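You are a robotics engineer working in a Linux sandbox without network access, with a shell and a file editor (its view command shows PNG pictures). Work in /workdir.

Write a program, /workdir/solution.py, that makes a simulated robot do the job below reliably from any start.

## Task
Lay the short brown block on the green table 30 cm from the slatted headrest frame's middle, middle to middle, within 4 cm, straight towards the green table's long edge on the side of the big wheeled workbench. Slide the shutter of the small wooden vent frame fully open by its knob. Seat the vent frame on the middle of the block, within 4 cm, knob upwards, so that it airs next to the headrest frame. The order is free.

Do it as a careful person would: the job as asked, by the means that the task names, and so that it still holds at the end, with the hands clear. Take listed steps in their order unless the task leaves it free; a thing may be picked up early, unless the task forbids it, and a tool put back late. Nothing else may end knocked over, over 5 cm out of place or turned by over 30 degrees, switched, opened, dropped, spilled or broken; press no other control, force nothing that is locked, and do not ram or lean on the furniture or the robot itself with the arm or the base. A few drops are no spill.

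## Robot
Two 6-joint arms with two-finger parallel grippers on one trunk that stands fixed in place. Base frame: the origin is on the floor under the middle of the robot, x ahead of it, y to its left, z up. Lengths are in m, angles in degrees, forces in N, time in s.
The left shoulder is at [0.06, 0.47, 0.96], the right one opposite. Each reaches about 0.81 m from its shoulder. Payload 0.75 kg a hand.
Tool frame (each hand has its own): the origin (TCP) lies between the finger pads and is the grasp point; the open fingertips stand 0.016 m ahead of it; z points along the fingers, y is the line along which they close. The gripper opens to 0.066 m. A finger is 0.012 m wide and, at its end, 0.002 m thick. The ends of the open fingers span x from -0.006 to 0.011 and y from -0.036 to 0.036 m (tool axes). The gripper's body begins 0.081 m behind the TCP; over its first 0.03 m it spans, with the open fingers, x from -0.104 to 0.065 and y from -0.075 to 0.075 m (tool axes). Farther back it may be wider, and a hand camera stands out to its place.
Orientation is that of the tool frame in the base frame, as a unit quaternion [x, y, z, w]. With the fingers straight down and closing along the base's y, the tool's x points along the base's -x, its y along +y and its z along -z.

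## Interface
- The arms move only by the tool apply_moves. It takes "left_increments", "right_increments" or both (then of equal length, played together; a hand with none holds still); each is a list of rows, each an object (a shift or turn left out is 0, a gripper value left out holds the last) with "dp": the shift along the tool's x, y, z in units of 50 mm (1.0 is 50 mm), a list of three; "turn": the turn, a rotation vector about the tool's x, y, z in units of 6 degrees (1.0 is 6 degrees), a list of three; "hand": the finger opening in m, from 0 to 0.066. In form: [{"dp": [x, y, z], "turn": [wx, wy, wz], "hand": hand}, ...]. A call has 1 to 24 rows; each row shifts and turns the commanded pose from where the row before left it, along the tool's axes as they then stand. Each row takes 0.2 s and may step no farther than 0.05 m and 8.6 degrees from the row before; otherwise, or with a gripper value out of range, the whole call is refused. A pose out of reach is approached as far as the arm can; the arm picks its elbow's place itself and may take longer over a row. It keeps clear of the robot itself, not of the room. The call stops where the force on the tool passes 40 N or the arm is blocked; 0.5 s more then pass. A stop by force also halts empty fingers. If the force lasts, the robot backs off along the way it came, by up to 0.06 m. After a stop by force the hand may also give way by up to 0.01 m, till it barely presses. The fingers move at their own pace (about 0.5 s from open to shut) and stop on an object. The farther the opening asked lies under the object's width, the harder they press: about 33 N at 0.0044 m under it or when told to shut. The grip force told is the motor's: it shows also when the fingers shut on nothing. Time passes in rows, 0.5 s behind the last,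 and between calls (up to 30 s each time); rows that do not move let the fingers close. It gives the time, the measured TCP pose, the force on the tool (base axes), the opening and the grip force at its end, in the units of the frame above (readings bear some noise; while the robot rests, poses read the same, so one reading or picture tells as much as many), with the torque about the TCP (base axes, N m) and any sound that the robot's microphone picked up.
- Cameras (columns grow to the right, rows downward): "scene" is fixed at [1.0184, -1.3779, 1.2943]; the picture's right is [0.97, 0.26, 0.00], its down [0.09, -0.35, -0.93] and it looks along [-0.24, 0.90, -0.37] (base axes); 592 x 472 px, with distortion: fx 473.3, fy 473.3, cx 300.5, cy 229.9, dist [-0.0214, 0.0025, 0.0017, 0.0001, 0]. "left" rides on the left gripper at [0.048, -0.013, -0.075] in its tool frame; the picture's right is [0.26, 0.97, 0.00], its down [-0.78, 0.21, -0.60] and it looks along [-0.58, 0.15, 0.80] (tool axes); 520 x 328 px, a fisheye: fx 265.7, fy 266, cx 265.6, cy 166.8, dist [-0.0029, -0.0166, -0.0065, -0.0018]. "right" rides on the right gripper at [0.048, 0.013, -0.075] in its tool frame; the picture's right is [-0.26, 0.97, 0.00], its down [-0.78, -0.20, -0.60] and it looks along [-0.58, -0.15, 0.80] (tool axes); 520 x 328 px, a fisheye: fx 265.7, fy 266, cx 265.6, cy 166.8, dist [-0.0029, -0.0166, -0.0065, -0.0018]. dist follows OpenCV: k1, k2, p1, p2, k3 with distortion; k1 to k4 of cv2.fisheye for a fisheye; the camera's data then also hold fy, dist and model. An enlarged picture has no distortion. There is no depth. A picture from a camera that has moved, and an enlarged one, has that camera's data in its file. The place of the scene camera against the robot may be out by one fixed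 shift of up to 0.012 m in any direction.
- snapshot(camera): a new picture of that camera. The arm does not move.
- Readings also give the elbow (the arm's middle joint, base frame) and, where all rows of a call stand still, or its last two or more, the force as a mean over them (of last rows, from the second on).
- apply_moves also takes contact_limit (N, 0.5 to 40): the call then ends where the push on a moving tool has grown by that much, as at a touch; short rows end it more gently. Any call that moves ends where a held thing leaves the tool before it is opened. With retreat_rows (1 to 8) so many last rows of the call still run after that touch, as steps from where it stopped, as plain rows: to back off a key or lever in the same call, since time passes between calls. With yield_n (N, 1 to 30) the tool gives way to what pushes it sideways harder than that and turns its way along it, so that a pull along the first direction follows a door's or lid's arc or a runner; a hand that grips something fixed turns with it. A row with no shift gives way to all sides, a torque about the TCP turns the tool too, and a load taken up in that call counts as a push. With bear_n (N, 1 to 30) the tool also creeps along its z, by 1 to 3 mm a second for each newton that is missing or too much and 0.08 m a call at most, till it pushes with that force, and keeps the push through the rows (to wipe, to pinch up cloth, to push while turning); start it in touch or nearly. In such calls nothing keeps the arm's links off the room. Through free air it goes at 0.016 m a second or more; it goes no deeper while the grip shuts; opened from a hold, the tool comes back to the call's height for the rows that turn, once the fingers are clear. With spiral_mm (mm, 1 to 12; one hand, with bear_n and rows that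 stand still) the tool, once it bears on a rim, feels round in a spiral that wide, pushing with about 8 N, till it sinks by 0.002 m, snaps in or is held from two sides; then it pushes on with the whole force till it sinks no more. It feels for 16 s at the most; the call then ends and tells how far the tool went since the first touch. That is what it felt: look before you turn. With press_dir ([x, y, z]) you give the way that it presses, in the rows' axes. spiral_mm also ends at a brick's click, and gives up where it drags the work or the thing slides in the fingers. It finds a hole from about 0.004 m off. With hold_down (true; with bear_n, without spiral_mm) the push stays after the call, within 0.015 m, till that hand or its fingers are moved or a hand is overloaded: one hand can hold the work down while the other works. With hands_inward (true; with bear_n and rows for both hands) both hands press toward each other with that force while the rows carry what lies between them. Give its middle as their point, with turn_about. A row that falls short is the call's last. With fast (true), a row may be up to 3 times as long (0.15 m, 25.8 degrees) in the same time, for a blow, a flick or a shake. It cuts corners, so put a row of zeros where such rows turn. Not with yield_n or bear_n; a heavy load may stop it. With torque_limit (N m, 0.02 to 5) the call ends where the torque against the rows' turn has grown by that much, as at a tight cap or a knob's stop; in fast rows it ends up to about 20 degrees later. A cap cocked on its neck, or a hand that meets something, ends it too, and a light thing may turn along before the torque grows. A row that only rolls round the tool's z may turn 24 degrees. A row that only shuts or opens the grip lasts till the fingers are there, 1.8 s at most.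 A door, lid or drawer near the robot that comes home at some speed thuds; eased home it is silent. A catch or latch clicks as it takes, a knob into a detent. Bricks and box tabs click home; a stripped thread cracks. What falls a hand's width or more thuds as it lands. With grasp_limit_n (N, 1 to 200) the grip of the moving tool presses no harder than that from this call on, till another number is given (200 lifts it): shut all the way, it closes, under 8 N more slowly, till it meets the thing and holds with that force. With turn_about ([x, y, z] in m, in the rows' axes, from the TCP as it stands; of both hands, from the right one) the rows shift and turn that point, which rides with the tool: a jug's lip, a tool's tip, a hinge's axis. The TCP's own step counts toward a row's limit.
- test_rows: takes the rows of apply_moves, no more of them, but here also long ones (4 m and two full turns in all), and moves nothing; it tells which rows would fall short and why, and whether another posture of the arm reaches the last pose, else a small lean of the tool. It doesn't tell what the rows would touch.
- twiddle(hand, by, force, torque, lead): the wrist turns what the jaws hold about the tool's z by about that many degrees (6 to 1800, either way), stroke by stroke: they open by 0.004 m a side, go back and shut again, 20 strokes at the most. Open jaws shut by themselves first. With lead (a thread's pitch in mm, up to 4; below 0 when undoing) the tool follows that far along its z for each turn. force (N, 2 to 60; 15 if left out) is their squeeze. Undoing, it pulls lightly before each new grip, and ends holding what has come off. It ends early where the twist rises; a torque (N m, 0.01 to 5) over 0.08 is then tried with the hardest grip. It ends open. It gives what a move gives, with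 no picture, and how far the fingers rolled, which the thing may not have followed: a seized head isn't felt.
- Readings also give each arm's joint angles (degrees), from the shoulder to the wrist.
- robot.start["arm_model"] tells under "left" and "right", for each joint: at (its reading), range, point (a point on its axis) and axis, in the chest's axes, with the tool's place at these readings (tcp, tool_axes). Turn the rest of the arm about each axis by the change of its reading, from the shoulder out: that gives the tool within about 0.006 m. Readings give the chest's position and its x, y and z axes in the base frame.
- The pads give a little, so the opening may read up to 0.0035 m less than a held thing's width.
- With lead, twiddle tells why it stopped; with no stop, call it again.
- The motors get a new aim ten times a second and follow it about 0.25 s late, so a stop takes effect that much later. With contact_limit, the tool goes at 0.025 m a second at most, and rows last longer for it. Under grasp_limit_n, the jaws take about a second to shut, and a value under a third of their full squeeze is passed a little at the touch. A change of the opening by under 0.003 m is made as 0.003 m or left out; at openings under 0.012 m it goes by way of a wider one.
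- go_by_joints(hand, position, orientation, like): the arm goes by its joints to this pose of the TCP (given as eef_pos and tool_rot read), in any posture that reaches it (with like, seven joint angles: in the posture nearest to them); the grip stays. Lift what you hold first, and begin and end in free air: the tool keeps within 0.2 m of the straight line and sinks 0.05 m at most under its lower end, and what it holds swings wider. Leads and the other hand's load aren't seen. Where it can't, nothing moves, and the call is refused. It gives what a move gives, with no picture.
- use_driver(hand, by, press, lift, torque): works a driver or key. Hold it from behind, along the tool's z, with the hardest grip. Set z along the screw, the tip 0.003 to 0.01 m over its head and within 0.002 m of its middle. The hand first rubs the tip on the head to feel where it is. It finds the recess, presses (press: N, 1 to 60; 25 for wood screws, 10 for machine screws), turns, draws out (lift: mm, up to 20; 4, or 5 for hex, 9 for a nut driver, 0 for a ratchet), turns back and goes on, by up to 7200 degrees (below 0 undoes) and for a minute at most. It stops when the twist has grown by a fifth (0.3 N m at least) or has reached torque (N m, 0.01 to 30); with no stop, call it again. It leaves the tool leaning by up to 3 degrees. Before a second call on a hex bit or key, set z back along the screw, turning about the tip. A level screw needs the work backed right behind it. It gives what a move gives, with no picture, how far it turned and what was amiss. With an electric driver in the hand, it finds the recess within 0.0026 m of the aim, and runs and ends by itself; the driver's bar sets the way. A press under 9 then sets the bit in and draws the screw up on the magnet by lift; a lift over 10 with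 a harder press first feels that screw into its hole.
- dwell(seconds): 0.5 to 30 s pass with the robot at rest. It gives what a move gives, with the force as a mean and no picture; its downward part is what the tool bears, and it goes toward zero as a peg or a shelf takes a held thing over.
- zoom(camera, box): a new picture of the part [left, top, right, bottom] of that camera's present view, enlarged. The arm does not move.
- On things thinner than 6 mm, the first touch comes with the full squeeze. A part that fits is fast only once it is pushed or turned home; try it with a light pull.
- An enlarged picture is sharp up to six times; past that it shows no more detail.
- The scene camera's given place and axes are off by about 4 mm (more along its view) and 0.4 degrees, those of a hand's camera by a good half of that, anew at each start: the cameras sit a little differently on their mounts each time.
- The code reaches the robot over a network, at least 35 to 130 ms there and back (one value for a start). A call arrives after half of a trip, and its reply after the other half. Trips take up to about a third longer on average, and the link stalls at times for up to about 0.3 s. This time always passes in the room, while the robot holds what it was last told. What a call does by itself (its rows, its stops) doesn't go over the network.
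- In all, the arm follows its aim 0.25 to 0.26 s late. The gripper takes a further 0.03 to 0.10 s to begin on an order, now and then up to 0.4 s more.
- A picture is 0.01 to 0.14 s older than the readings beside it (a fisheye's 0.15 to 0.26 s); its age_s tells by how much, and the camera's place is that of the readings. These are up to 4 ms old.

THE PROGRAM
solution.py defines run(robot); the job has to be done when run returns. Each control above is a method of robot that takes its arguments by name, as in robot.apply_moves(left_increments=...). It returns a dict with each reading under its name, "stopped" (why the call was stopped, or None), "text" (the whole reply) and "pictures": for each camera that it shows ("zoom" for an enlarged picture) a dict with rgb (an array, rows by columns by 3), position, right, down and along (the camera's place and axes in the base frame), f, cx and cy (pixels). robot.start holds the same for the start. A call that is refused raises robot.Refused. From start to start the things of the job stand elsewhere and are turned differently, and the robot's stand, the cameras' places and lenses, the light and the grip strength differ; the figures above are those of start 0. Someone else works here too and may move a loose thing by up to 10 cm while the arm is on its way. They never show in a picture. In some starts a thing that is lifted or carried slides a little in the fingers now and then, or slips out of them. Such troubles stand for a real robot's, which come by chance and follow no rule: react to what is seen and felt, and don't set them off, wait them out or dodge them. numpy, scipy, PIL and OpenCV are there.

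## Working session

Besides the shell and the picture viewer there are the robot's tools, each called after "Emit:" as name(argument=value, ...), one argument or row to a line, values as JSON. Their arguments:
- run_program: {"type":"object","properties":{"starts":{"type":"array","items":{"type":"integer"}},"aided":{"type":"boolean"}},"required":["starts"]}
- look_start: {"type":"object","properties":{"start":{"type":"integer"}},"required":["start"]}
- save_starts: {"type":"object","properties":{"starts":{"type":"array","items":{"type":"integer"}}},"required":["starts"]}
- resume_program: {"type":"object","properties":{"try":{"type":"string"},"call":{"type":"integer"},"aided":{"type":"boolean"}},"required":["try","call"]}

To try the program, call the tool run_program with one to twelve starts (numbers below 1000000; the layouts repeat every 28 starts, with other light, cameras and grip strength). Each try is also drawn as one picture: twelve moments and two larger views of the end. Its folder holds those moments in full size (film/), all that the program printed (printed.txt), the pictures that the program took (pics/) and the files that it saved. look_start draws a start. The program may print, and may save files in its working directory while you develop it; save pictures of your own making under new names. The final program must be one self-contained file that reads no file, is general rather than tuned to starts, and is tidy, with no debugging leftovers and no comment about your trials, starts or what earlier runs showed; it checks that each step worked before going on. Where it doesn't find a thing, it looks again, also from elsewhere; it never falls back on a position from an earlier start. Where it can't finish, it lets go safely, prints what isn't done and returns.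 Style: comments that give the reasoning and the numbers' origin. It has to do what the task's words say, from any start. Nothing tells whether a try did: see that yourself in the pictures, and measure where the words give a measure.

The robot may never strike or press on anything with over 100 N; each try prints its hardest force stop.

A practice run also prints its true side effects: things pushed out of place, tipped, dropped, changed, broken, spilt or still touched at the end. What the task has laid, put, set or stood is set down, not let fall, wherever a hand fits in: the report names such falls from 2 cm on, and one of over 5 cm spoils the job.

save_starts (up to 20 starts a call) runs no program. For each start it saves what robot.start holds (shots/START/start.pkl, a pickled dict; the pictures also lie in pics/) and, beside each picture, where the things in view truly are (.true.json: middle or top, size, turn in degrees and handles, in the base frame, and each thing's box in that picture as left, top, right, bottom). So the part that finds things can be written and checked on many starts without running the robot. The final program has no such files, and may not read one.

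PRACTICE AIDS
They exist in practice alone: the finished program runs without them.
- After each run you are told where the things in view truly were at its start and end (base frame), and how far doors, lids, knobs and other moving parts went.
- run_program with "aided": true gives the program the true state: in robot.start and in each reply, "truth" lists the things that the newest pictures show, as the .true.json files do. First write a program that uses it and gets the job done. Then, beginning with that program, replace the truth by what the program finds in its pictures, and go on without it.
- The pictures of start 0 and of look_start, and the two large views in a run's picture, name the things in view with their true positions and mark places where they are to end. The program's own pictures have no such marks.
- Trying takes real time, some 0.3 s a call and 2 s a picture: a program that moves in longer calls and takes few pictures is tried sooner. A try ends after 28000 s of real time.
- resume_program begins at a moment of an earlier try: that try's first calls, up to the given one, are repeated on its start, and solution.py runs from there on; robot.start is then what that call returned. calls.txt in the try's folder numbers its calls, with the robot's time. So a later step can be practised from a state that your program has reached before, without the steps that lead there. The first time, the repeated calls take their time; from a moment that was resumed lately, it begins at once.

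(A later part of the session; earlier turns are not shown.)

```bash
        """Places all over the work area where a thing can be put down for the while."""
        thing, (low, high) = self.thing(name), self.area
        places = self.table([(x, y, 0) for x in np.arange(low[0], high[0], 0.03)
                             for y in np.arange(low[1], high[1], 0.03)])
        spots = stacked([lying(place, thing.pose.yaw + turning) for place in places
                         for turning in range(0, 360, 30) if apart(place, thing.pose.pos) > 0.04])
        rims = (self.table.inverse() * spots)[:, None](rim_points(name))[..., :2]
        return spots[((rims > low - 0.01) & (rims < high + 0.01)).all((1, 2))]

    def goals(self, name):
        """The poses in which a thing may end, and their costs."""
        if name == "block":
            # For the sake of reach it may lie 12 mm short of the goal.
            places = [(self.goal, 0)] + [(self.goal + 0.012 * heading(bearing(shoulder - self.goal)), 1.2)
                                         for shoulder in SHOULDER.values()]
            found = [(lying(place, self.thing(name).pose.yaw + turning), cost)
                     for place, cost in places for turning in range(0, 360, 15)]
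        else:
            # Open, the vent's weight lies 25 mm toward the knob. Along the block that is
            # well borne; the more it lies across, the more it is set back for that.
            block, found = self.thing("block").pose, []
            middle = self.goal if "lay the block" in self.undone() else block.pos
            for turning in range(0, 360, 15):
                across, yaw = abs(heading(turning)[1]), block.yaw + turning
                found.append((lying(middle - 0.016 * across * heading(yaw), yaw, BLOCK_TOP), 2 * across ** 2))
        poses, costs = zip(*found)
        return stacked(poses), np.array(costs, float)

    def plan_stop(self, name):
        """The best way to a stop from which the thing can go on to its goal."""
        place = (lying(self.goal, self.table.yaw), np.array([0.1, 0.06, 0.025]))
        in_the_way = name == "vent" and "lay the block" in self.undone()
        planner, stops = self.planner(name, keep_free=[place] * in_the_way), self.stops(name)
        if not len(stops.pos):
            return np.inf, None
        return planner.best(stops, np.minimum(planner.onward(stops, *self.goals(name)), 12) + 1.5)

    def plan_move(self, name):
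        """Straight to the goal, or by way of a stop where that is much easier or the only way."""
        cost, plan = self.planner(name, over="block").best(*self.goals(name))
        if plan and plan.drags:
            cost += 6       # dragging is inexact, so it only serves where nothing else does
        if cost > 3:
            cost, plan = min((cost, plan), self.plan_stop(name), key=lambda option: option[0])
        return plan

    def step(self, undone):
        """Do the next thing that is needed. False if there is no way to."""
        vent, plan = self.thing("vent"), None
        if undone == ["seat the vent"]:
            plan = self.plan_move("vent")
        elif "lay the block" in undone and not self.sight.block_is_covered():
            plan = self.plan_move("block")
            if plan:
                self.shift(self.thing("block"), plan)
                return True
        elif vent.pose.pos[2] == TABLE_Z:
            plan = self.planner("vent").sliding()
            if plan:
                self.open_shutter(vent, plan)
                return True
        plan = plan or self.plan_stop("vent")[1]    # it is in the way, or lies awkwardly
        if plan:
            self.shift(vent, plan)
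        return bool(plan)

    # -- moves

    def approach(self, thing, plan):
        """Bring the open hand down to its grip, looking again as it comes nearer."""
        arm = plan.arm

        def above(height):
            return (thing.pose * thing.handle * plan.grip).shifted(height * UP)

        self.sight.rest(but=arm)
        arm.swing(arm.joints_at(above(0.11)), OPEN)
        # Scene camera and arm disagree by up to 3 cm; a miss again and again may be more of that.
        if not self.sight.meet(arm, thing, 0.035 + 0.01 * self.misses, 3.0):
            return self.missed(f"the {thing.name} is not where it was seen")
        if arm.strain(stacked(plan.route) * thing.handle * plan.grip, 0.2).max() == np.inf:
            return self.missed(f"the {thing.name} lies farther off than it seemed")
        # At 28 mm the tips are just clear of it. The block leaves 3 mm on each side.
        spare = 0.0012 if thing.name == "block" and not plan.drags else 0.004
        for height in (0.06, 0.038, 0.029, 0.028, 0.028, 0.028, 0.028):
            if not arm.settle(above(height), spare + (height - 0.028) / 4 + 0.001):
                return self.missed(f"the hand can't get over the {thing.name}")
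            if not self.sight.meet(arm, thing, 0.018, 1.0):
                return self.missed(f"the {thing.name} is not where it was seen")
            error = (above(height).inverse() * arm.tool).pos
            if height < 0.03 and abs(error[1]) < spare and np.linalg.norm(error) < 0.004:
                break
        if plan.drags or OPENING[thing.name] < OPEN:
            arm.fingers(0.0 if plan.drags else OPENING[thing.name])
        for _ in range(2):
            arm.move(above(0.0), step=0.007)
            short = arm.tool.pos[2] - above(0.0).pos[2]
            if not 0.002 < short < 0.012:
                break
        return short < 0.012 or self.missed(f"the fingers landed on the {thing.name}")

    def missed(self, what):
        print(f"Trouble: {what}.")
        self.misses += 1
        return False

    def holds(self, arm, thing):
        low, high = GRIPPED[thing.name]
        return low < arm.gap < high

    def grasp(self, thing, plan):
        if not self.approach(thing, plan):
            return False
        plan.arm.fingers(0.0)
        return self.holds(plan.arm, thing) or self.missed(f"the fingers didn't get the {thing.name}")

    def withdraw(self, arm, thing):
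        """Take any push off the tool, open the fingers and go straight up."""
        arm.move(arm.tool, step=0.01, pressing=True)
        if self.holds(arm, thing):
            arm.fingers(OPENING[thing.name])
        tool = arm.tool
        arm.move(tool.shifted(0.035 * UP), step=0.009)
        arm.move(tool.shifted(0.1 * UP))

    def shift(self, thing, plan):
        print(f"{'Dragging' if plan.drags else 'Carrying'} the {thing.name} with the {plan.arm.side} hand.")
        if plan.drags and self.approach(thing, plan):
            self.drag(thing, plan)
        elif not plan.drags and self.grasp(thing, plan):
            self.carry(thing, plan)
        self.withdraw(plan.arm, thing)

    def drag(self, block, plan):
        # The arm gives about 1 mm for each newton; 9 N are enough for the tips to take it along.
        tools = [(pose * plan.grip).shifted(-0.009 * UP) for pose in plan.route]
        plan.arm.move(*tools, step=0.01, pressing=True)
        block.pose = plan.route[-1]

    def held_pose(self, arm, thing, held):
        """The thing in the tool's frame, seen anew: it may have sagged or slid."""
        seen = fit(arm.view(), thing.at(arm.tool * held), arm.tool.pos, 4.0, 0.005, self.sight.others(thing.name))
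        return arm.tool.inverse() * seen.pose if seen.support > GOOD and seen.shown > 0.2 else held

    def carry(self, thing, plan):
        """Lift the gripped thing a little, take it along the route and set it down."""
        arm, end = plan.arm, plan.route[-1]
        gripped = held = (thing.handle * plan.grip).inverse()
        height = max(thing.pose.pos[2], end.pos[2]) + LIFT
        route = [lying(pose.pos, pose.yaw, height) for pose in plan.route]

        def tool_at(pose):
            """The tool pose that puts the thing there, making up for a sag of up to 6 degrees."""
            sag = np.linalg.norm(turn_vector(held.rot @ gripped.rot.T))
            rot = pose.rot @ gripped.toward(held, min(1, 6 / (sag + 1e-6))).rot.T
            corners = thing.at(Pose(rot=rot) * held).corners()
            return Pose([*(pose.pos - rot @ held.pos)[:2], pose.pos[2] - corners[:, 2].min()], rot)

        # The way goes in short stages: at each the grip is checked and the height made good.
        stages = [route[0]] + [pose for a, b in zip(route, route[1:]) for pose in steps_between(a, b, 0.08, 35)]
        going = True
        for stage in stages:
            going = arm.settle(tool_at(stage), 0.006, 0.012) and self.holds(arm, thing)
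            if going:
                held = self.held_pose(arm, thing, held)
                going = arm.settle(tool_at(stage), 0.004, 0.012, lazy=True) and self.holds(arm, thing)
            if not going:
                break
        now = arm.tool * held
        thing.pose = lying(now.pos, now.yaw, end.pos[2] if going else TABLE_Z)
        if not self.holds(arm, thing):
            self.missed(f"the {thing.name} slipped out of the fingers")
            return
        if not going:
            self.missed(f"the {thing.name} was held up on its way")
        self.touch_down(arm, tool_at(end if going else thing.pose))

    def touch_down(self, arm, resting):
        """Lower the hand till it stays behind its aim by 6 mm, which is a touch of some 6 N.
        The force readings are too uneven to tell that."""
        for depth in np.arange(-0.006, 0.016, 0.005):
            aim = resting.shifted(-depth * UP)
            before = arm.tool.pos[2]
            if not arm.move(aim, step=0.006, pressing=True):
                return
            if arm.tool.pos[2] - aim.pos[2] > 0.006 and before - arm.tool.pos[2] < 0.003:
                return

    def open_shutter(self, vent, plan):
        arm = plan.arm
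        print(f"Opening the shutter with the {arm.side} hand.")
        if self.grasp(vent, plan):
            # The frame would slide sooner than its shutter, unless pressed on the table
            # with about 14 N. At the stop it does come along, which shows that it is reached.
            start, axis = arm.tool, vent.pose.rot[:, 0]
            pressed, wanted = start.shifted(-0.014 * UP), TRAVEL - vent.slide + 0.005
            arm.move(pressed, step=0.007, pressing=True)
            for beyond in (0.0, 0.007, 0.014, 0.021):
                going = arm.move(pressed.shifted((wanted + beyond) * axis), step=0.008, pressing=True)
                gone = (arm.tool.pos - start.pos) @ axis
                if gone > wanted or not going or not self.holds(arm, vent):
                    break
            slide = min(vent.slide + gone, TRAVEL)
            vent.pose, vent.slide = vent.pose.shifted((vent.slide + gone - slide) * axis), slide
        self.withdraw(arm, vent)

    def do(self):
        """Look, do what is next needed, and look again. Returns what isn't done."""
        sight, undone = self.sight, ["lay the block", "open the shutter", "seat the vent"]
        sight.rest()
        for _ in range(3):
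            if sight.boards is None:
                sight.first_look()
        if sight.boards is None:
            print("Trouble: the table's boards don't show, so its direction is unknown.")
            return undone
        for _ in range(18):     # three to five moves do it; the others are for mishaps
            missing = sight.survey()
            if missing:
                missing = sight.survey()
            if missing:
                print(f"Trouble: the {missing[0]} can't be found.")
                break
            if self.table is None:
                self.note_table()
            undone = self.undone()
            if not undone:
                break
            if not self.step(undone):
                print("Trouble: no way of going on is within reach.")
                break
        return undone


def run(robot):
    job = Job(robot)
    undone = job.do()
    job.sight.rest()
    print("Not done: " + ", ".join(undone) + "." if undone else "The job is done.")
E
python3 - <<'E'
p='/workdir/parts/30_arm.py'; s=open(p).read()
a=s.index('    def settle'); b=s.index('    def fingers')
s=s[:a]+'''    def settle(self, target, tolerance, step=0.02):
        """Move, then make up what is missing. False if the arm can't get there."""
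        for _ in range(4):
            error = self.tool.inverse() * target
            if np.linalg.norm(error.pos) < tolerance and np.linalg.norm(turn_vector(error.rot)) < 1.2:
                break
            self.move(target, step=step)
        return np.linalg.norm(self.tool.pos - target.pos) < 0.012

'''+s[b:]
open(p,'w').write(s)
p='/workdir/parts/50_job.py'; s=open(p).read()
s=s.replace(", lazy=True","")
open(p,'w').write(s)
E
cd dev; cat > t5.py <<'E'
from lib import *
HEAD={2:(0.842,0.032),15:(0.87,-0.08),19:(0.04,-0.75)}
def fake(i):
    s,t=load(i); job=Job.__new__(Job); job.arms=[]
    for side in ('left','right'):
        a=Arm.__new__(Arm); a.side=side; a.twist=np.eye(3); a.offset=np.zeros(3); job.arms.append(a)
    tb=t.get('green steel table',dict(top=[0.874,-0.225,0.7],size=None,yaw=180)); P=lying(tb['top'],tb['yaw']+180)
    S=job.sight=Sight.__new__(Sight); S.things={n:true_thing(t,n) or Thing(n,lying(HEAD[i],P.yaw)) for n in NAMES}
    S.boards=P*Pose([-0.13,(P.inverse()(S.things['headrest'].pose.pos))[1]+0.27,0]); job.note_table(); job.misses=0
    return job
def desc(job,th,plan):
    tools=stacked(plan.route)*th.handle*plan.grip; g=plan.grip
    return '%s tilt %.0f x %.0f yaw %.0f via %d dyaw %.0f d %.2f q2 %s'%(plan.arm.side[0],np.degrees(np.arcsin(-g.rot[2,0])),g.pos[0]*1e3,bearing(-g.rot[:,0]),len(plan.route)-2,wrap(plan.route[-1].yaw-plan.route[0].yaw),apart(plan.route[0].pos,plan.route[-1].pos),plan.arm.joints_at(tools)[[0,-1],1].round(0))
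def sim(job,tag):
    out=[]
    def shift(th,plan): out.append(('DRAG ' if plan.drags else 'carry ')+th.name+' '+desc(job,th,plan)); th.pose=plan.route[-1]
    def op(th,plan): out.append('open '+desc(job,th,plan)); th.slide=TRAVEL
    job.shift,job.open_shutter=shift,op; t0=time.time()
    for k in range(8):
        u=job.undone()
        if not u: break
        if not job.step(u): out.append('STUCK'); break
    print(tag,'%.1fs'%(time.time()-t0),'rel %.0f'%wrap(job.thing('vent').pose.yaw-job.thing('block').pose.yaw,180),job.undone(),'\n     '+'\n     '.join(out),flush=True)
if __name__=='__main__':
  for i in map(int,sys.argv[1:]) if sys.argv[1:] else range(28): sim(fake(i),i)
E
python3 t5.py
```

```text
0 5.9s rel 0 [] 
     DRAG block r tilt 20 x 41 yaw 120 via 0 dyaw 0 d 0.08 q2 [62. 47.]
     carry block r tilt 22 x -1 yaw 180 via 0 dyaw 15 d 0.15 q2 [57. 40.]
     open l tilt 0 x -3 yaw 180 via 0 dyaw 0 d 0.13 q2 [50. 34.]
     carry vent l tilt 30 x -1 yaw -150 via 0 dyaw -70 d 0.29 q2 [35. 58.]
1 6.1s rel -15 [] 
     DRAG block r tilt 35 x 3 yaw -120 via 0 dyaw 0 d 0.10 q2 [62. 45.]
     carry block r tilt 12 x 2 yaw -0 via 0 dyaw -30 d 0.05 q2 [57. 54.]
     open l tilt 12 x -2 yaw 180 via 0 dyaw 0 d 0.13 q2 [50. 35.]
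     carry vent l tilt 0 x -3 yaw 180 via 0 dyaw 30 d 0.04 q2 [40. 50.]
     carry vent r tilt 22 x -1 yaw -150 via 0 dyaw 52 d 0.21 q2 [54. 42.]
2 6.4s rel 0 [] 
     DRAG block l tilt 20 x -40 yaw 90 via 0 dyaw 0 d 0.10 q2 [63. 45.]
     carry block l tilt 30 x 1 yaw -0 via 0 dyaw 45 d 0.12 q2 [59. 63.]
     open r tilt 12 x -2 yaw 180 via 0 dyaw 0 d 0.13 q2 [48. 34.]
     carry vent r tilt 36 x 0 yaw 90 via 0 dyaw 31 d 0.24 q2 [38. 62.]
3 6.8s rel -15 [] 
     DRAG block r tilt 20 x -1 yaw 60 via 0 dyaw 0 d 0.09 q2 [62. 45.]
     carry block r tilt 12 x 2 yaw -0 via 0 dyaw 15 d 0.06 q2 [56. 47.]
     open l tilt 12 x 2 yaw -0 via 0 dyaw 0 d 0.13 q2 [46. 57.]
     carry vent r tilt 12 x -2 yaw 150 via 0 dyaw 67 d 0.28 q2 [50. 46.]
4 0.1s rel -30 [] 
     carry block r tilt 30 x 17 yaw 180 via 0 dyaw 0 d 0.17 q2 [63. 51.]
     open l tilt 0 x -3 yaw 180 via 0 dyaw 0 d 0.13 q2 [46. 33.]
     carry vent l tilt 22 x -1 yaw 180 via 0 dyaw -13 d 0.24 q2 [30. 56.]
5 0.1s rel 15 [] 
     carry block r tilt 36 x -18 yaw -0 via 0 dyaw 0 d 0.17 q2 [65. 48.]
     open l tilt 0 x -3 yaw 180 via 0 dyaw 0 d 0.13 q2 [49. 48.]
     carry vent r tilt 30 x -1 yaw 180 via 0 dyaw -39 d 0.25 q2 [57. 35.]
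6 0.1s rel 0 [] 
     carry block r tilt 0 x -3 yaw 180 via 0 dyaw 0 d 0.09 q2 [51. 38.]
     open l tilt 22 x 1 yaw 30 via 0 dyaw 0 d 0.13 q2 [52. 55.]
     carry vent r tilt 0 x -3 yaw 180 via 0 dyaw -32 d 0.30 q2 [51. 25.]
7 0.2s rel -15 [] 
     carry block r tilt 30 x 17 yaw 180 via 0 dyaw 30 d 0.08 q2 [54. 64.]
     open l tilt 0 x -3 yaw 180 via 0 dyaw 0 d 0.13 q2 [48. 34.]
     carry vent l tilt 30 x -0 yaw 90 via 0 dyaw 19 d 0.21 q2 [32. 57.]
8 0.1s rel -15 [] 
     carry block r tilt 12 x 2 yaw -0 via 0 dyaw 0 d 0.08 q2 [49. 39.]
     open r tilt 30 x 1 yaw -30 via 0 dyaw 0 d 0.13 q2 [49. 58.]
     carry vent r tilt 22 x 1 yaw -30 via 0 dyaw 23 d 0.31 q2 [60. 33.]
9 0.1s rel -15 [] 
     carry block r tilt 30 x 1 yaw -0 via 0 dyaw -15 d 0.13 q2 [60. 48.]
     open l tilt 12 x -2 yaw 180 via 0 dyaw 0 d 0.13 q2 [52. 39.]
     carry vent r tilt 22 x -1 yaw -150 via 0 dyaw -17 d 0.26 q2 [59. 38.]
10 4.5s rel 30 [] 
     DRAG block r tilt 35 x 3 yaw -120 via 0 dyaw 0 d 0.15 q2 [63. 46.]
     carry block r tilt 22 x 1 yaw -0 via 0 dyaw -30 d 0.04 q2 [59. 57.]
     open l tilt 22 x -1 yaw 180 via 0 dyaw 0 d 0.13 q2 [53. 41.]
     carry vent l tilt 36 x -0 yaw 180 via 0 dyaw -63 d 0.21 q2 [42. 59.]
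11 1.2s rel -0 [] 
     carry block r tilt 30 x 1 yaw -0 via 0 dyaw 15 d 0.08 q2 [61. 49.]
     open l tilt 0 x -3 yaw 180 via 0 dyaw 0 d 0.13 q2 [49. 34.]
     carry vent l tilt 0 x -3 yaw 180 via 0 dyaw 30 d 0.11 q2 [35. 51.]
     carry vent r tilt 22 x -1 yaw 180 via 0 dyaw -17 d 0.18 q2 [56. 38.]
12 2.0s rel 0 [] 
     carry block r tilt 36 x -0 yaw 180 via 0 dyaw 15 d 0.12 q2 [65. 55.]
     open l tilt 0 x -3 yaw 180 via 0 dyaw 0 d 0.13 q2 [47. 31.]
     carry vent l tilt 0 x -3 yaw 180 via 0 dyaw 30 d 0.15 q2 [33. 53.]
     carry vent r tilt 12 x -2 yaw 180 via 0 dyaw 0 d 0.18 q2 [52. 48.]
13 0.1s rel 0 [] 
     carry block r tilt 22 x 1 yaw -0 via 0 dyaw 15 d 0.10 q2 [58. 44.]
     open l tilt 12 x -2 yaw 180 via 0 dyaw 0 d 0.13 q2 [50. 33.]
     carry vent r tilt 30 x 0 yaw -90 via 0 dyaw -65 d 0.29 q2 [59. 42.]
14 4.2s rel -15 [] 
     DRAG block r tilt 35 x -40 yaw 90 via 0 dyaw 0 d 0.10 q2 [60. 45.]
     carry block r tilt 22 x 1 yaw -0 via 0 dyaw 30 d 0.04 q2 [56. 54.]
     open l tilt 12 x -2 yaw 180 via 0 dyaw 0 d 0.13 q2 [55. 44.]
     carry vent l tilt 12 x 2 yaw 30 via 0 dyaw 30 d 0.08 q2 [48. 55.]
     carry vent r tilt 30 x -1 yaw 180 via 0 dyaw -47 d 0.20 q2 [59. 42.]
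15 6.9s rel 0 [] 
     carry block l tilt 22 x -1 yaw 180 via 0 dyaw -60 d 0.20 q2 [58. 44.]
     carry block r tilt 30 x 1 yaw -0 via 0 dyaw -15 d 0.27 q2 [62. 62.]
     open r tilt -12 x 4 yaw -0 via 0 dyaw 0 d 0.13 q2 [40. 41.]
     carry vent r tilt 12 x -2 yaw 150 via 0 dyaw -85 d 0.26 q2 [38. 54.]
16 6.4s rel 0 [] 
     DRAG block r tilt 20 x 41 yaw -120 via 0 dyaw 0 d 0.07 q2 [58. 45.]
     carry block r tilt 12 x -2 yaw 180 via 0 dyaw 15 d 0.05 q2 [59. 51.]
     open l tilt 12 x -2 yaw 180 via 0 dyaw 0 d 0.13 q2 [56. 37.]
     carry vent r tilt 30 x 0 yaw -60 via 0 dyaw 6 d 0.30 q2 [61. 41.]
17 0.1s rel -15 [] 
     carry block r tilt 22 x 1 yaw -0 via 0 dyaw -15 d 0.14 q2 [57. 48.]
     open l tilt 0 x -3 yaw 180 via 0 dyaw 0 d 0.13 q2 [46. 30.]
     carry vent l tilt 12 x -1 yaw 120 via 0 dyaw 32 d 0.24 q2 [29. 55.]
18 3.8s rel 30 [] 
     DRAG block r tilt 35 x 40 yaw 90 via 0 dyaw 0 d 0.11 q2 [63. 46.]
     carry block r tilt 22 x -1 yaw 180 via 0 dyaw -30 d 0.04 q2 [58. 57.]
     open l tilt 0 x -3 yaw 180 via 0 dyaw 0 d 0.13 q2 [42. 29.]
     carry vent l tilt 12 x -2 yaw -150 via 0 dyaw -85 d 0.27 q2 [30. 56.]
19 11.5s rel 51 ['seat the vent'] 
     carry block r tilt -12 x -4 yaw 180 via 0 dyaw 15 d 0.15 q2 [34. 25.]
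     open r tilt 0 x -3 yaw 180 via 0 dyaw 0 d 0.13 q2 [46. 30.]
     carry vent r tilt 0 x -3 yaw 180 via 0 dyaw 0 d 0.05 q2 [32. 32.]
     carry vent r tilt 0 x -3 yaw 180 via 0 dyaw 0 d 0.04 q2 [32. 29.]
     carry vent r tilt 0 x -3 yaw 180 via 0 dyaw 0 d 0.04 q2 [29. 32.]
     carry vent r tilt 0 x -3 yaw 180 via 0 dyaw 0 d 0.04 q2 [32. 29.]
     carry vent r tilt 0 x -3 yaw 180 via 0 dyaw 0 d 0.04 q2 [29. 32.]
     carry vent r tilt 0 x -3 yaw 180 via 0 dyaw 0 d 0.04 q2 [32. 29.]
20 6.0s rel 15 [] 
     DRAG block l tilt 35 x -46 yaw 30 via 0 dyaw 0 d 0.13 q2 [52. 57.]
     open l tilt 0 x -3 yaw 180 via 0 dyaw 0 d 0.13 q2 [41. 29.]
     carry vent l tilt 22 x -1 yaw -150 via 0 dyaw -78 d 0.27 q2 [30. 55.]
21 3.8s rel 0 [] 
     DRAG block r tilt 35 x 0 yaw -90 via 0 dyaw 0 d 0.14 q2 [63. 57.]
     open l tilt 0 x -3 yaw 180 via 0 dyaw 0 d 0.13 q2 [49. 34.]
     carry vent l tilt 12 x -2 yaw 180 via 0 dyaw -52 d 0.22 q2 [32. 51.]
22 6.4s rel 15 [] 
     DRAG block r tilt 20 x 1 yaw -120 via 0 dyaw 0 d 0.05 q2 [55. 46.]
     carry block r tilt 12 x -2 yaw 180 via 0 dyaw 0 d 0.09 q2 [58. 43.]
     open l tilt 22 x -1 yaw 150 via 0 dyaw 0 d 0.13 q2 [54. 50.]
     carry vent r tilt 12 x -2 yaw 180 via 0 dyaw -56 d 0.33 q2 [52. 32.]
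23 0.9s rel 0 [] 
     carry block r tilt 30 x 1 yaw -0 via 0 dyaw 15 d 0.09 q2 [59. 56.]
     open l tilt 12 x -2 yaw 180 via 0 dyaw 0 d 0.13 q2 [57. 39.]
     carry vent l tilt 22 x 1 yaw 60 via 0 dyaw 60 d 0.11 q2 [46. 54.]
     carry vent r tilt 30 x -1 yaw 180 via 0 dyaw 9 d 0.21 q2 [57. 43.]
24 0.1s rel 0 [] 
     carry block r tilt 30 x -1 yaw 180 via 0 dyaw 0 d 0.08 q2 [62. 51.]
     open l tilt 0 x -3 yaw 180 via 0 dyaw 0 d 0.13 q2 [47. 43.]
     carry vent r tilt 22 x -1 yaw -150 via 0 dyaw -41 d 0.29 q2 [57. 38.]
25 0.1s rel 15 [] 
     carry block r tilt 12 x 2 yaw -0 via 0 dyaw 0 d 0.11 q2 [50. 39.]
     open r tilt 22 x -1 yaw 180 via 0 dyaw 0 d 0.13 q2 [62. 41.]
     carry vent r tilt 12 x -2 yaw 180 via 0 dyaw -44 d 0.24 q2 [46. 27.]
26 1.3s rel 15 [] 
     carry block r tilt 12 x 2 yaw -0 via 0 dyaw 0 d 0.13 q2 [51. 42.]
     open l tilt 12 x -2 yaw 180 via 0 dyaw 0 d 0.13 q2 [54. 36.]
     carry vent l tilt 12 x -2 yaw 180 via 0 dyaw -30 d 0.09 q2 [37. 49.]
     carry vent r tilt 22 x 1 yaw -0 via 0 dyaw -66 d 0.22 q2 [55. 39.]
27 0.1s rel 0 [] 
     carry block r tilt -24 x -4 yaw 180 via 0 dyaw 0 d 0.13 q2 [64. 43.]
     open r tilt 12 x 2 yaw -30 via 0 dyaw 0 d 0.13 q2 [48. 50.]
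     carry vent r tilt 0 x 3 yaw -0 via 0 dyaw -49 d 0.27 q2 [55. 43.]
```

```bash
cd /workdir && wc -l parts/*.py && cat parts/00_head.py parts/10_geometry.py parts/20_vision.py
```

```text
    7 parts/00_head.py
  177 parts/10_geometry.py
  263 parts/20_vision.py
   31 parts/25_scene.py
  153 parts/30_arm.py
  142 parts/35_plan.py
  182 parts/40_sight.py
  290 parts/50_job.py
 1245 total
"""Lay the block 30 cm beside the headrest, open the vent and seat it on the block."""
from collections import namedtuple
from itertools import islice, product

import cv2
import numpy as np
from scipy.spatial.transform import Rotation

# ---------------------------------------------------------------- geometry

TABLE_Z = 0.70      # height of the table's top
UP = np.array([0.0, 0.0, 1.0])


def unit(v):
    return v / np.linalg.norm(v, axis=-1, keepdims=True)


def wrap(angle, period=360.0):
    return (angle + period / 2) % period - period / 2


def heading(yaw):
    """The level unit vector at this many degrees from the base's x."""
    return np.array([np.cos(np.radians(yaw)), np.sin(np.radians(yaw)), 0.0])


def bearing(v):
    return np.degrees(np.arctan2(v[..., 1], v[..., 0]))


def turn(axes, angles):
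    return Rotation.from_euler(axes, angles, degrees=True).as_matrix()


def turn_vector(rot):
    """A rotation matrix as a rotation vector in degrees."""
    return Rotation.from_matrix(rot).as_rotvec(degrees=True)


def turn_by(vector):
    return Rotation.from_rotvec(vector, degrees=True).as_matrix()


class Pose:
    """A place and a rotation, or an array of them. a * b chains them and
    a(points) maps points."""

    def __init__(self, pos=(0, 0, 0), rot=np.eye(3)):
        self.pos, self.rot = np.array(pos, float), np.array(rot, float)

    def __getitem__(self, index):
        return Pose(self.pos[index], self.rot[index])

    def __mul__(self, other):
        return Pose(self(other.pos), self.rot @ other.rot)

    def __call__(self, points):
        return np.einsum("...ij,...j->...i", self.rot, points) + self.pos

    def inverse(self):
        back = np.swapaxes(self.rot, -1, -2)
        return Pose(-Pose(rot=back)(self.pos), back)

    def shifted(self, by):
        return Pose(self.pos + by, self.rot)

    def toward(self, other, share):
        return Pose(self.pos + share * (other.pos - self.pos),
                    turn_by(share * turn_vector(other.rot @ self.rot.T)) @ self.rot)

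    @property
    def yaw(self):
        return bearing(self.rot[..., 0])

    @property
    def tilt(self):
        return np.degrees(np.arccos(np.clip(self.rot[2, 2], -1, 1)))


def stacked(poses):
    return Pose([pose.pos for pose in poses], [pose.rot for pose in poses])


def steps_between(a, b, shift, angle):
    """Evenly spaced poses after a, up to b, at most `shift` m and `angle` degrees apart."""
    count = int(np.ceil(max(np.linalg.norm(b.pos - a.pos) / shift,
                            np.linalg.norm(turn_vector(a.rot.T @ b.rot)) / angle, 1)))
    return [a.toward(b, (k + 1) / count) for k in range(count)]


def lying(xy, yaw, z=TABLE_Z):
    return Pose([xy[0], xy[1], z], turn("z", yaw))


def apart(a, b):
    """The level distance between two points."""
    return float(np.hypot(a[0] - b[0], a[1] - b[1]))


# -------------------------------------------------------------- the things
# Each thing is a set of boxes in its own frame, whose origin is the middle of
# its underside and whose x is its long axis. Sizes are those of the workpieces.

WOOD, WHITE, GROUND = 0, 1, 2
SIZE = {"block": (0.20, 0.06, 0.025), "vent": (0.26, 0.12, 0.028),
        "headrest": (0.30, 0.20, 0.044)}
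BLOCK_TOP = TABLE_Z + SIZE["block"][2]
TRAVEL = 0.115          # the shutter slides this far along the vent's x
SHUTTER_TOP = 0.022
KNOB_HEIGHT = 0.026
KNOB_WIDTH = 0.022
SHUTTER_BOX = 0         # the shutter's number among the vent's boxes


def knob_x(slide):
    return slide - TRAVEL / 2


def boxes_of(name, slide=0.0):
    """Rows of (x0, x1, y0, y1, z0, z1, material, rounding of the edges)."""
    if name == "block":
        rows = [(-0.1, 0.1, -0.03, 0.03, 0, 0.025, WOOD, 0.002)]
    elif name == "headrest":
        rows = [(-0.15, -0.12, -0.1, 0.1, 0, 0.044, WOOD, 0.003),
                (0.12, 0.15, -0.1, 0.1, 0, 0.044, WOOD, 0.003),
                (-0.12, 0.12, -0.1, 0.1, 0.004, 0.040, WOOD, 0.003)]
    else:
        k = knob_x(slide)
        rows = [(k - 0.06, k + 0.06, -0.0425, 0.0425, 0.012, SHUTTER_TOP, WOOD, 0.002),
                (-0.13, 0.13, 0.044, 0.06, 0.012, 0.028, WOOD, 0.002),      # rails
                (-0.13, 0.13, -0.06, -0.044, 0.012, 0.028, WOOD, 0.002),
                (-0.13, 0.13, 0.04, 0.06, 0, 0.012, WHITE, 0.002),          # frame
                (-0.13, 0.13, -0.06, -0.04, 0, 0.012, WHITE, 0.002),
                (-0.13, -0.11, -0.06, 0.06, 0, 0.012, WHITE, 0.002),
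                (0.0, 0.13, -0.06, 0.06, 0, 0.012, WHITE, 0.002),           # closed half
                (k - 0.01, k + 0.01, -0.01, 0.01, SHUTTER_TOP, SHUTTER_TOP + KNOB_HEIGHT, WOOD, 0.01)]
    return np.array(rows, float)


def first_hit(boxes, origin, directions):
    """The number of the box that each ray meets first, -1 for none."""
    d = np.where(np.abs(directions) < 1e-9, 1e-9, directions)[..., None, :]
    t0, t1 = (boxes[:, 0:6:2] - origin) / d, (boxes[:, 1:6:2] - origin) / d
    near, far = np.minimum(t0, t1).max(-1), np.maximum(t0, t1).min(-1)
    near[(near > far) | (far < 0)] = np.inf
    return np.where(np.isfinite(near.min(-1)), near.argmin(-1), -1)


def material_of(boxes, hit):
    return np.where(hit < 0, GROUND, boxes[hit, 6]).astype(int)


class Thing:
    """A thing as it was seen: its pose, the shutter's slide, the share of its
    outline that the picture bore out, and the share that was in view."""

    def __init__(self, name, pose, slide=0.0, support=0.0, shown=0.0):
        self.name, self.pose, self.slide = name, pose, slide
        self.support, self.shown = support, shown

    def at(self, pose):
        return Thing(self.name, pose, self.slide, self.support, self.shown)

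    @property
    def boxes(self):
        return boxes_of(self.name, self.slide)

    @property
    def handle(self):
        """Where it is taken, in its own frame: under the knob, or the middle."""
        return Pose([knob_x(self.slide) if self.name == "vent" else 0, 0, 0])

    @property
    def quality(self):
        """From 0.75 up the picture bears it out; false fits stay under 0.65.
        A glimpse counts for less."""
        return self.support * min(1.0, self.shown / 0.55)

    def corners(self):
        x, y, z = SIZE[self.name]
        return self.pose([(a * x / 2, b * y / 2, c * z)
                          for c in (0, 1) for a, b in ((-1, -1), (1, -1), (1, 1), (-1, 1))])


# ---------------------------------------------------------------- pictures

def chroma(rgb):
    """log(R/G) and log(G/B): they tell the materials apart in light and shade."""
    level = np.log(rgb + 4.0)
    return np.stack([level[..., 0] - level[..., 1], level[..., 1] - level[..., 2]], -1)


# Chroma of wood, white paint and the green top against neutral grey.
CHROMA = np.array([[0.19, 0.14], [0.0, 0.0], [0.0, 0.20]])


class View:
    """A picture and its camera. `camera` replaces the camera's given pose."""

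    def __init__(self, picture, camera=None):
        axes = np.array([picture["right"], picture["down"], picture["along"]], float).T
        self.camera = camera or Pose(picture["position"], Rotation.from_matrix(axes).as_matrix())
        self.focal = np.array([picture["f"], picture.get("fy", picture["f"])], float)
        self.centre = np.array([picture["cx"], picture["cy"]], float)
        self.model, self.dist = picture.get("model"), picture.get("dist")
        self.rgb = cv2.GaussianBlur(np.asarray(picture["rgb"], np.float32), (0, 0), 0.7)
        self.size = np.array(self.rgb.shape[1::-1])
        # The robot is dark grey; wood is coloured even in the shade.
        soft = cv2.GaussianBlur(self.rgb, (0, 0), 1.0)
        bright = soft.max(-1)
        grey = soft[..., 0] - soft[..., 2] < 0.22 * bright + 5
        dark = ((bright < 0.42 * np.percentile(bright, 75)) & grey).astype(np.uint8)
        self.robot = cv2.morphologyEx(dark, cv2.MORPH_OPEN, np.ones((7, 7), np.uint8))
        self.clear = 1.0 - cv2.dilate(self.robot, np.ones((5, 5), np.uint8)).astype(np.float32)

    def project(self, points):
        q = self.camera.inverse()(points)
        if self.model == "fisheye":
            r = np.maximum(np.hypot(q[..., 0], q[..., 1]), 1e-9)
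            t = np.arctan2(r, q[..., 2])
            scale = t * np.polyval([*self.dist[3::-1], 1.0], t * t) / r
            xy, valid = q[..., :2] * scale[..., None], t < 1.3
        else:
            xy = q[..., :2] / np.maximum(q[..., 2:], 1e-6)
            r2 = (xy ** 2).sum(-1)
            valid = (q[..., 2] > 0) & (r2 < 4)
            if self.dist is not None and len(self.dist) == 5:
                k1, k2, p1, p2, k3 = self.dist
                x, y, gain = xy[..., 0], xy[..., 1], np.polyval([k3, k2, k1, 1.0], r2)
                xy = np.stack([x * gain + 2 * p1 * x * y + p2 * (r2 + 2 * x * x),
                               y * gain + 2 * p2 * x * y + p1 * (r2 + 2 * y * y)], -1)
        return np.where(valid[..., None], xy * self.focal + self.centre, -1e4)

    def sample(self, pixels):
        """The colours at a grid of pixels, and whether the view there is clear."""
        grid = pixels.astype(np.float32)
        return (cv2.remap(self.rgb, grid, None, cv2.INTER_LINEAR),
                cv2.remap(self.clear, grid, None, cv2.INTER_LINEAR) > 0.99)

    def plan(self, middle, reach, z, step):
        """The level square round `middle` at height z, as seen from above:
        its points, colours and clear places."""
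        ticks = np.arange(-round(reach / step), round(reach / step) + 1) * step
        x, y = np.meshgrid(middle[0] + ticks, middle[1] + ticks, indexing="ij")
        points = np.stack([x, y, np.full_like(x, z)], -1)
        return (points, *self.sample(self.project(points)))


def woodiness(rgb, bias=0.0):
    """+1 on wood, -1 elsewhere. The measure reads 0.1 and more on the wood, 0 on
    white and less on the top, its tan stains included; `bias` is a colour cast."""
    ab = chroma(rgb)
    return np.tanh((ab[..., 0] - 0.5 * ab[..., 1] - 0.045 - bias) / 0.03)


def covered(others, eye, points):
    """Whether the rays from `eye` through the points meet any of the other things."""
    hit = np.zeros(points.shape[:-1], bool)
    for other in others:
        local = other.pose.inverse()
        hit |= first_hit(other.boxes, local(eye), local(points) - local(eye)) >= 0
    return hit


def rough_matches(view, guess, reach, yaws, slides, others=()):
    """Slide a thing's pattern of wood over a plan view, up to `reach` from the guess.
    Yields the thing at the places that match, best first. What is hidden, or
    belongs to the things `others`, counts neither way."""
    name, middle, eye = guess.name, guess.pose.pos, view.camera.pos
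    step, top = 0.004, middle[2] + SIZE[name][2]
    half = round((np.hypot(*SIZE[name][:2]) / 2 + 0.07) / step) * step  # with room for the flanks
    points, rgb, clear = view.plan(middle, reach + half, top, step)
    clear &= ~covered(others, eye, points)
    maps = [(woodiness(rgb, bias) * clear).astype(np.float32) for bias in (-0.025, 0.0, 0.025)]
    stencil = view.plan(middle, half, top, step)[0]
    kinds, scores = [(yaw, slide) for yaw in yaws for slide in slides], []
    for yaw, slide in kinds:
        local, boxes = lying(middle, yaw, middle[2]).inverse(), boxes_of(name, slide)
        material = material_of(boxes, first_hit(boxes, local(eye), local(stencil) - local(eye)))
        wood = material == WOOD
        rim = (cv2.dilate((material != GROUND).astype(np.uint8), np.ones((9, 9))) > 0) & ~wood
        pattern = (wood / (2 * wood.sum() + 1) - rim / (2 * rim.sum() + 1)).astype(np.float32)
        scores.append(np.max([cv2.matchTemplate(m, pattern, cv2.TM_CCORR) for m in maps], 0))
    score, kind = np.max(scores, 0), np.argmax(scores, 0)
    places = points[len(stencil) // 2:, len(stencil) // 2:][:len(score), :len(score)]
    while score.max() > 0.2:        # a perfect match scores 1, a plain surface 0
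        best = np.unravel_index(score.argmax(), score.shape)
        yaw, slide = kinds[kind[best]]
        yield Thing(name, lying(places[best], yaw, middle[2]), slide, score[best])
        score[np.linalg.norm(places - places[best], axis=-1) < 0.1] = 0


def outline(thing, eye, spacing=0.004):
    """Points, in the thing's frame, at which one material ends against another
    as seen from `eye`. With them: the outward normals, the edges' directions,
    the materials inside and outside, and whether they ride on the shutter."""
    boxes, eye = thing.boxes, thing.pose.inverse()(eye)
    parts = []
    for number, box in enumerate(boxes):
        low, high, rounding = box[0:6:2], box[1:6:2], box[7]
        if rounding > 0.005:        # the knob is round and only hides things
            continue
        for along in range(3):
            a, b = (along + 1) % 3, (along + 2) % 3
            for sign_a, sign_b in ((-1, -1), (-1, 1), (1, -1), (1, 1)):
                corner, outward = np.zeros(3), np.zeros(3)
                corner[a], corner[b] = (low, high)[sign_a > 0][a], (low, high)[sign_b > 0][b]
                outward[a], outward[b] = sign_a, sign_b
                facing = (eye - corner) * outward > 0
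                if facing[a] == facing[b]:
                    continue
                count = max(int((high[along] - low[along]) / spacing), 1)
                points = np.tile(corner - rounding * outward, (count, 1))
                points[:, along] = np.linspace(low[along], high[along], count + 2)[1:-1]
                tangent = np.tile(np.eye(3)[along], (count, 1))
                normal = unit(np.cross(tangent, points - eye))
                normal *= np.sign(normal @ outward)[:, None]
                parts.append((points + rounding * normal, normal, tangent, np.full(count, number)))
    points, normal, tangent, number = (np.concatenate(column) for column in zip(*parts))
    inner = first_hit(boxes, eye, points - 0.002 * normal - eye)
    outside = material_of(boxes, first_hit(boxes, eye, points + 0.002 * normal - eye))
    inside = material_of(boxes, inner)
    keep = (inner == number) & (inside != outside) & ~((inside == WHITE) & (outside == WOOD))
    rides = (number == SHUTTER_BOX) & (thing.name == "vent")
    return [column[keep] for column in (points, normal, tangent, inside, outside, rides)]


def profiles(view, points, normal, tangent, reach):
    """The colours across edges, `reach` pixels either way. Returns the edges'
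    pixels, their normals in the picture, the colours and the clear places."""
    pixel = view.project(points)
    along = unit(view.project(points + 1e-4 * tangent) - pixel + 1e-9)
    across = np.stack([-along[:, 1], along[:, 0]], -1)
    across *= np.sign(((view.project(points + 1e-4 * normal) - pixel) * across).sum(-1))[:, None]
    line = pixel[:, None] + np.arange(-reach, reach + 1)[:, None] * across[:, None]
    strips = [view.sample(line + k * along[:, None]) for k in (-1.5, 0, 1.5)]
    return pixel, across, np.mean([s[0] for s in strips], 0), np.all([s[1] for s in strips], 0)


def peak(values):
    """The place of each row's greatest value, between the samples, from the row's middle."""
    rows, best = np.arange(len(values)), values[:, 1:-1].argmax(1) + 1
    before, at, after = (values[rows, best + k] for k in (-1, 0, 1))
    fine = np.clip(0.5 * (before - after) / np.minimum(before - 2 * at + after, -1e-9), -0.5, 0.5)
    return best + fine - values.shape[1] // 2, best


def find_edges(view, points, normal, tangent, inside, outside, reach):
    """Seek each outline point's edge along its normal. Returns the pixels, the
    normals, the edges' offsets, their strength (0 to 1) and which are in view."""
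    pixel, across, rgb, clear = profiles(view, points, normal, tangent, reach + 4)
    change = CHROMA[outside] - CHROMA[inside]
    level = (chroma(rgb) * change[:, None]).sum(-1) / (change ** 2).sum(-1)[:, None]
    n = 2 * reach + 1
    window = [slice(k, k + n) for k in range(9)]
    step = (sum(level[:, w] for w in window[6:]) - sum(level[:, w] for w in window[:3])) / 3
    free = np.all([clear[:, w] for w in window], 0)
    strength = np.clip(step / 0.6, 0, 1) * free
    # Chroma tells which edge is meant; the sharper change of colour tells where it is.
    sharp = np.linalg.norm(rgb[:, window[5]] - rgb[:, window[3]], axis=-1) / 60
    slope = np.clip(level[:, window[5]] - level[:, window[3]], 0, None) / 0.4
    nearness = np.exp(-0.5 * (np.arange(-reach, reach + 1) / reach) ** 2)
    offset, best = peak(strength * (0.5 + np.tanh(sharp) + np.tanh(slope)) * nearness)
    return pixel, across, offset, strength[np.arange(len(best)), best], free[:, reach]


def solve_offsets(pixels_at, pixel, across, offset, weight, prior, spread, tolerance):
    """The change of parameters that moves the points onto their edges: robust
    least squares, with each parameter held to `prior` by its `spread`."""
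    steps = np.diag(spread * 1e-3)
    jacobian = np.stack([((pixels_at(s) - pixel) * across).sum(-1) * 1e3 for s in steps], -1)
    jacobian[np.abs(jacobian).max(1) > 1e5] = 0     # points that leave the lens's field
    change = np.zeros(len(spread))
    for scale in tolerance * np.array([4, 2, 1, 1, 1]):
        w = weight / (1 + ((offset - jacobian @ change) / scale) ** 2) ** 2
        # Neighbouring points err alike: together they count like points 3 px uncertain.
        w = w / max(3.0, tolerance) ** 2
        change = np.linalg.solve(jacobian.T @ (w[:, None] * jacobian) + np.eye(len(spread)),
                                 jacobian.T @ (w * offset) + prior / spread)
    return change * spread


def fit(view, start, pivot, lean, rise, others=()):
    """Fit a thing's outline to the picture's edges, beginning at `start`.
    It may shift and turn freely on its plane, seem to lean about `pivot` by
    some `lean` degrees, and lie higher or lower by some `rise`."""
    spread = np.array([0.03, 0.03, rise, lean, lean, 10.0, 0.02])

    def placed(p):
        level = Pose(start.pose.pos + p[:3], turn("z", p[5]) @ start.pose.rot)
        rot = turn_by([p[3], p[4], 0])
        return Thing(start.name, Pose(pivot - rot @ pivot, rot) * level,
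                     float(np.clip(start.slide + p[6], -0.005, TRAVEL + 0.005)))

    params, thing = np.zeros(7), placed(np.zeros(7))
    scale = view.focal[0] / np.linalg.norm(start.pose.pos - view.camera.pos)
    for reach in (0.014, 0.008, 0.004, 0.003, 0.002):
        points, normal, tangent, inside, outside, rides = outline(thing, view.camera.pos)
        rot, span = thing.pose.rot, int(np.clip(reach * scale, 3, 40))
        pixel, across, offset, strength, shown = find_edges(
            view, thing.pose(points), normal @ rot.T, tangent @ rot.T, inside, outside, span)
        shown &= ~covered(others, view.camera.pos, thing.pose(points + 0.002 * normal))
        weight = shown * np.where(strength > 0.4, strength, 0) * np.where(inside == WHITE, 0.4, 1)
        params = params + solve_offsets(
            lambda d: view.project(placed(params + d).pose(points + np.outer(rides, [d[6], 0, 0]))),
            pixel, across, offset, weight, -params, spread, max(span / 5, 1.0))
        thing = placed(params)
    borne = shown & (strength > 0.4) & (np.abs(offset) < max(1.5, 0.0012 * scale))
    thing.support, thing.shown = borne.sum() / max(shown.sum(), 1), shown.mean()
    return thing



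def finger_outline(gap):
    """Points on the fingertips' outline in the tool frame, with outward normals
    and directions: each tip's end and the two long edges that meet it."""
    near, far = np.array([0.0089, 0.0003, 0.0164]), np.array([-0.0008, 0.0, 0.0155])
    inner, outer = np.array([-0.355, 0.096, -1.0]), np.array([0.185, 0.484, -1.0])
    share = np.linspace(0.15, 0.85, 8)[:, None]
    points = np.vstack([near + share * (far - near), far + 0.035 * share * inner,
                        near + 0.035 * share * outer]) + [0, gap / 2, 0]
    normal = np.repeat([[0.0, -1, 0], [0, -1, 0], [1, 0, 0]], len(share), 0)
    tangent = unit(np.repeat([far - near, inner, outer], len(share), 0))
    return [np.vstack([column, column * [1, -1, 1]]) for column in (points, normal, tangent)]


def fit_mount(picture, tool, gap):
    """The pose of a hand's camera in its tool frame. The given one is out by some
    2.5 mm, too much for a grasp with 3 mm to spare, so it is fitted to the fingers."""
    view, (points, normal, tangent) = View(picture), finger_outline(gap)
    given, spread = tool.inverse() * view.camera, np.array([0.0025] * 3 + [0.25] * 3)

    def mounted(p):
        view.camera = Pose(given.pos + p[:3], turn_by(p[3:]) @ given.rot)
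        return view

    params = np.zeros(6)
    for reach in (24, 16, 10, 6, 4, 3, 3):
        pixel, across, rgb, _ = profiles(mounted(params), points, normal, tangent, reach + 2)
        level = np.log(rgb.max(-1) + 30)
        step = (level[:, 3:-1] - level[:, 1:-3]) * (rgb.max(-1)[:, :-4] < 80)
        offset, best = peak(step)
        weight = 9.0 * (step[np.arange(len(best)), best] > 0.15)    # these edges are good to 1 px
        params = params + solve_offsets(lambda d: mounted(params + d).project(points), pixel,
                                        across, offset, weight, -params, spread, max(reach / 4, 0.7))
    return mounted(params).camera
```

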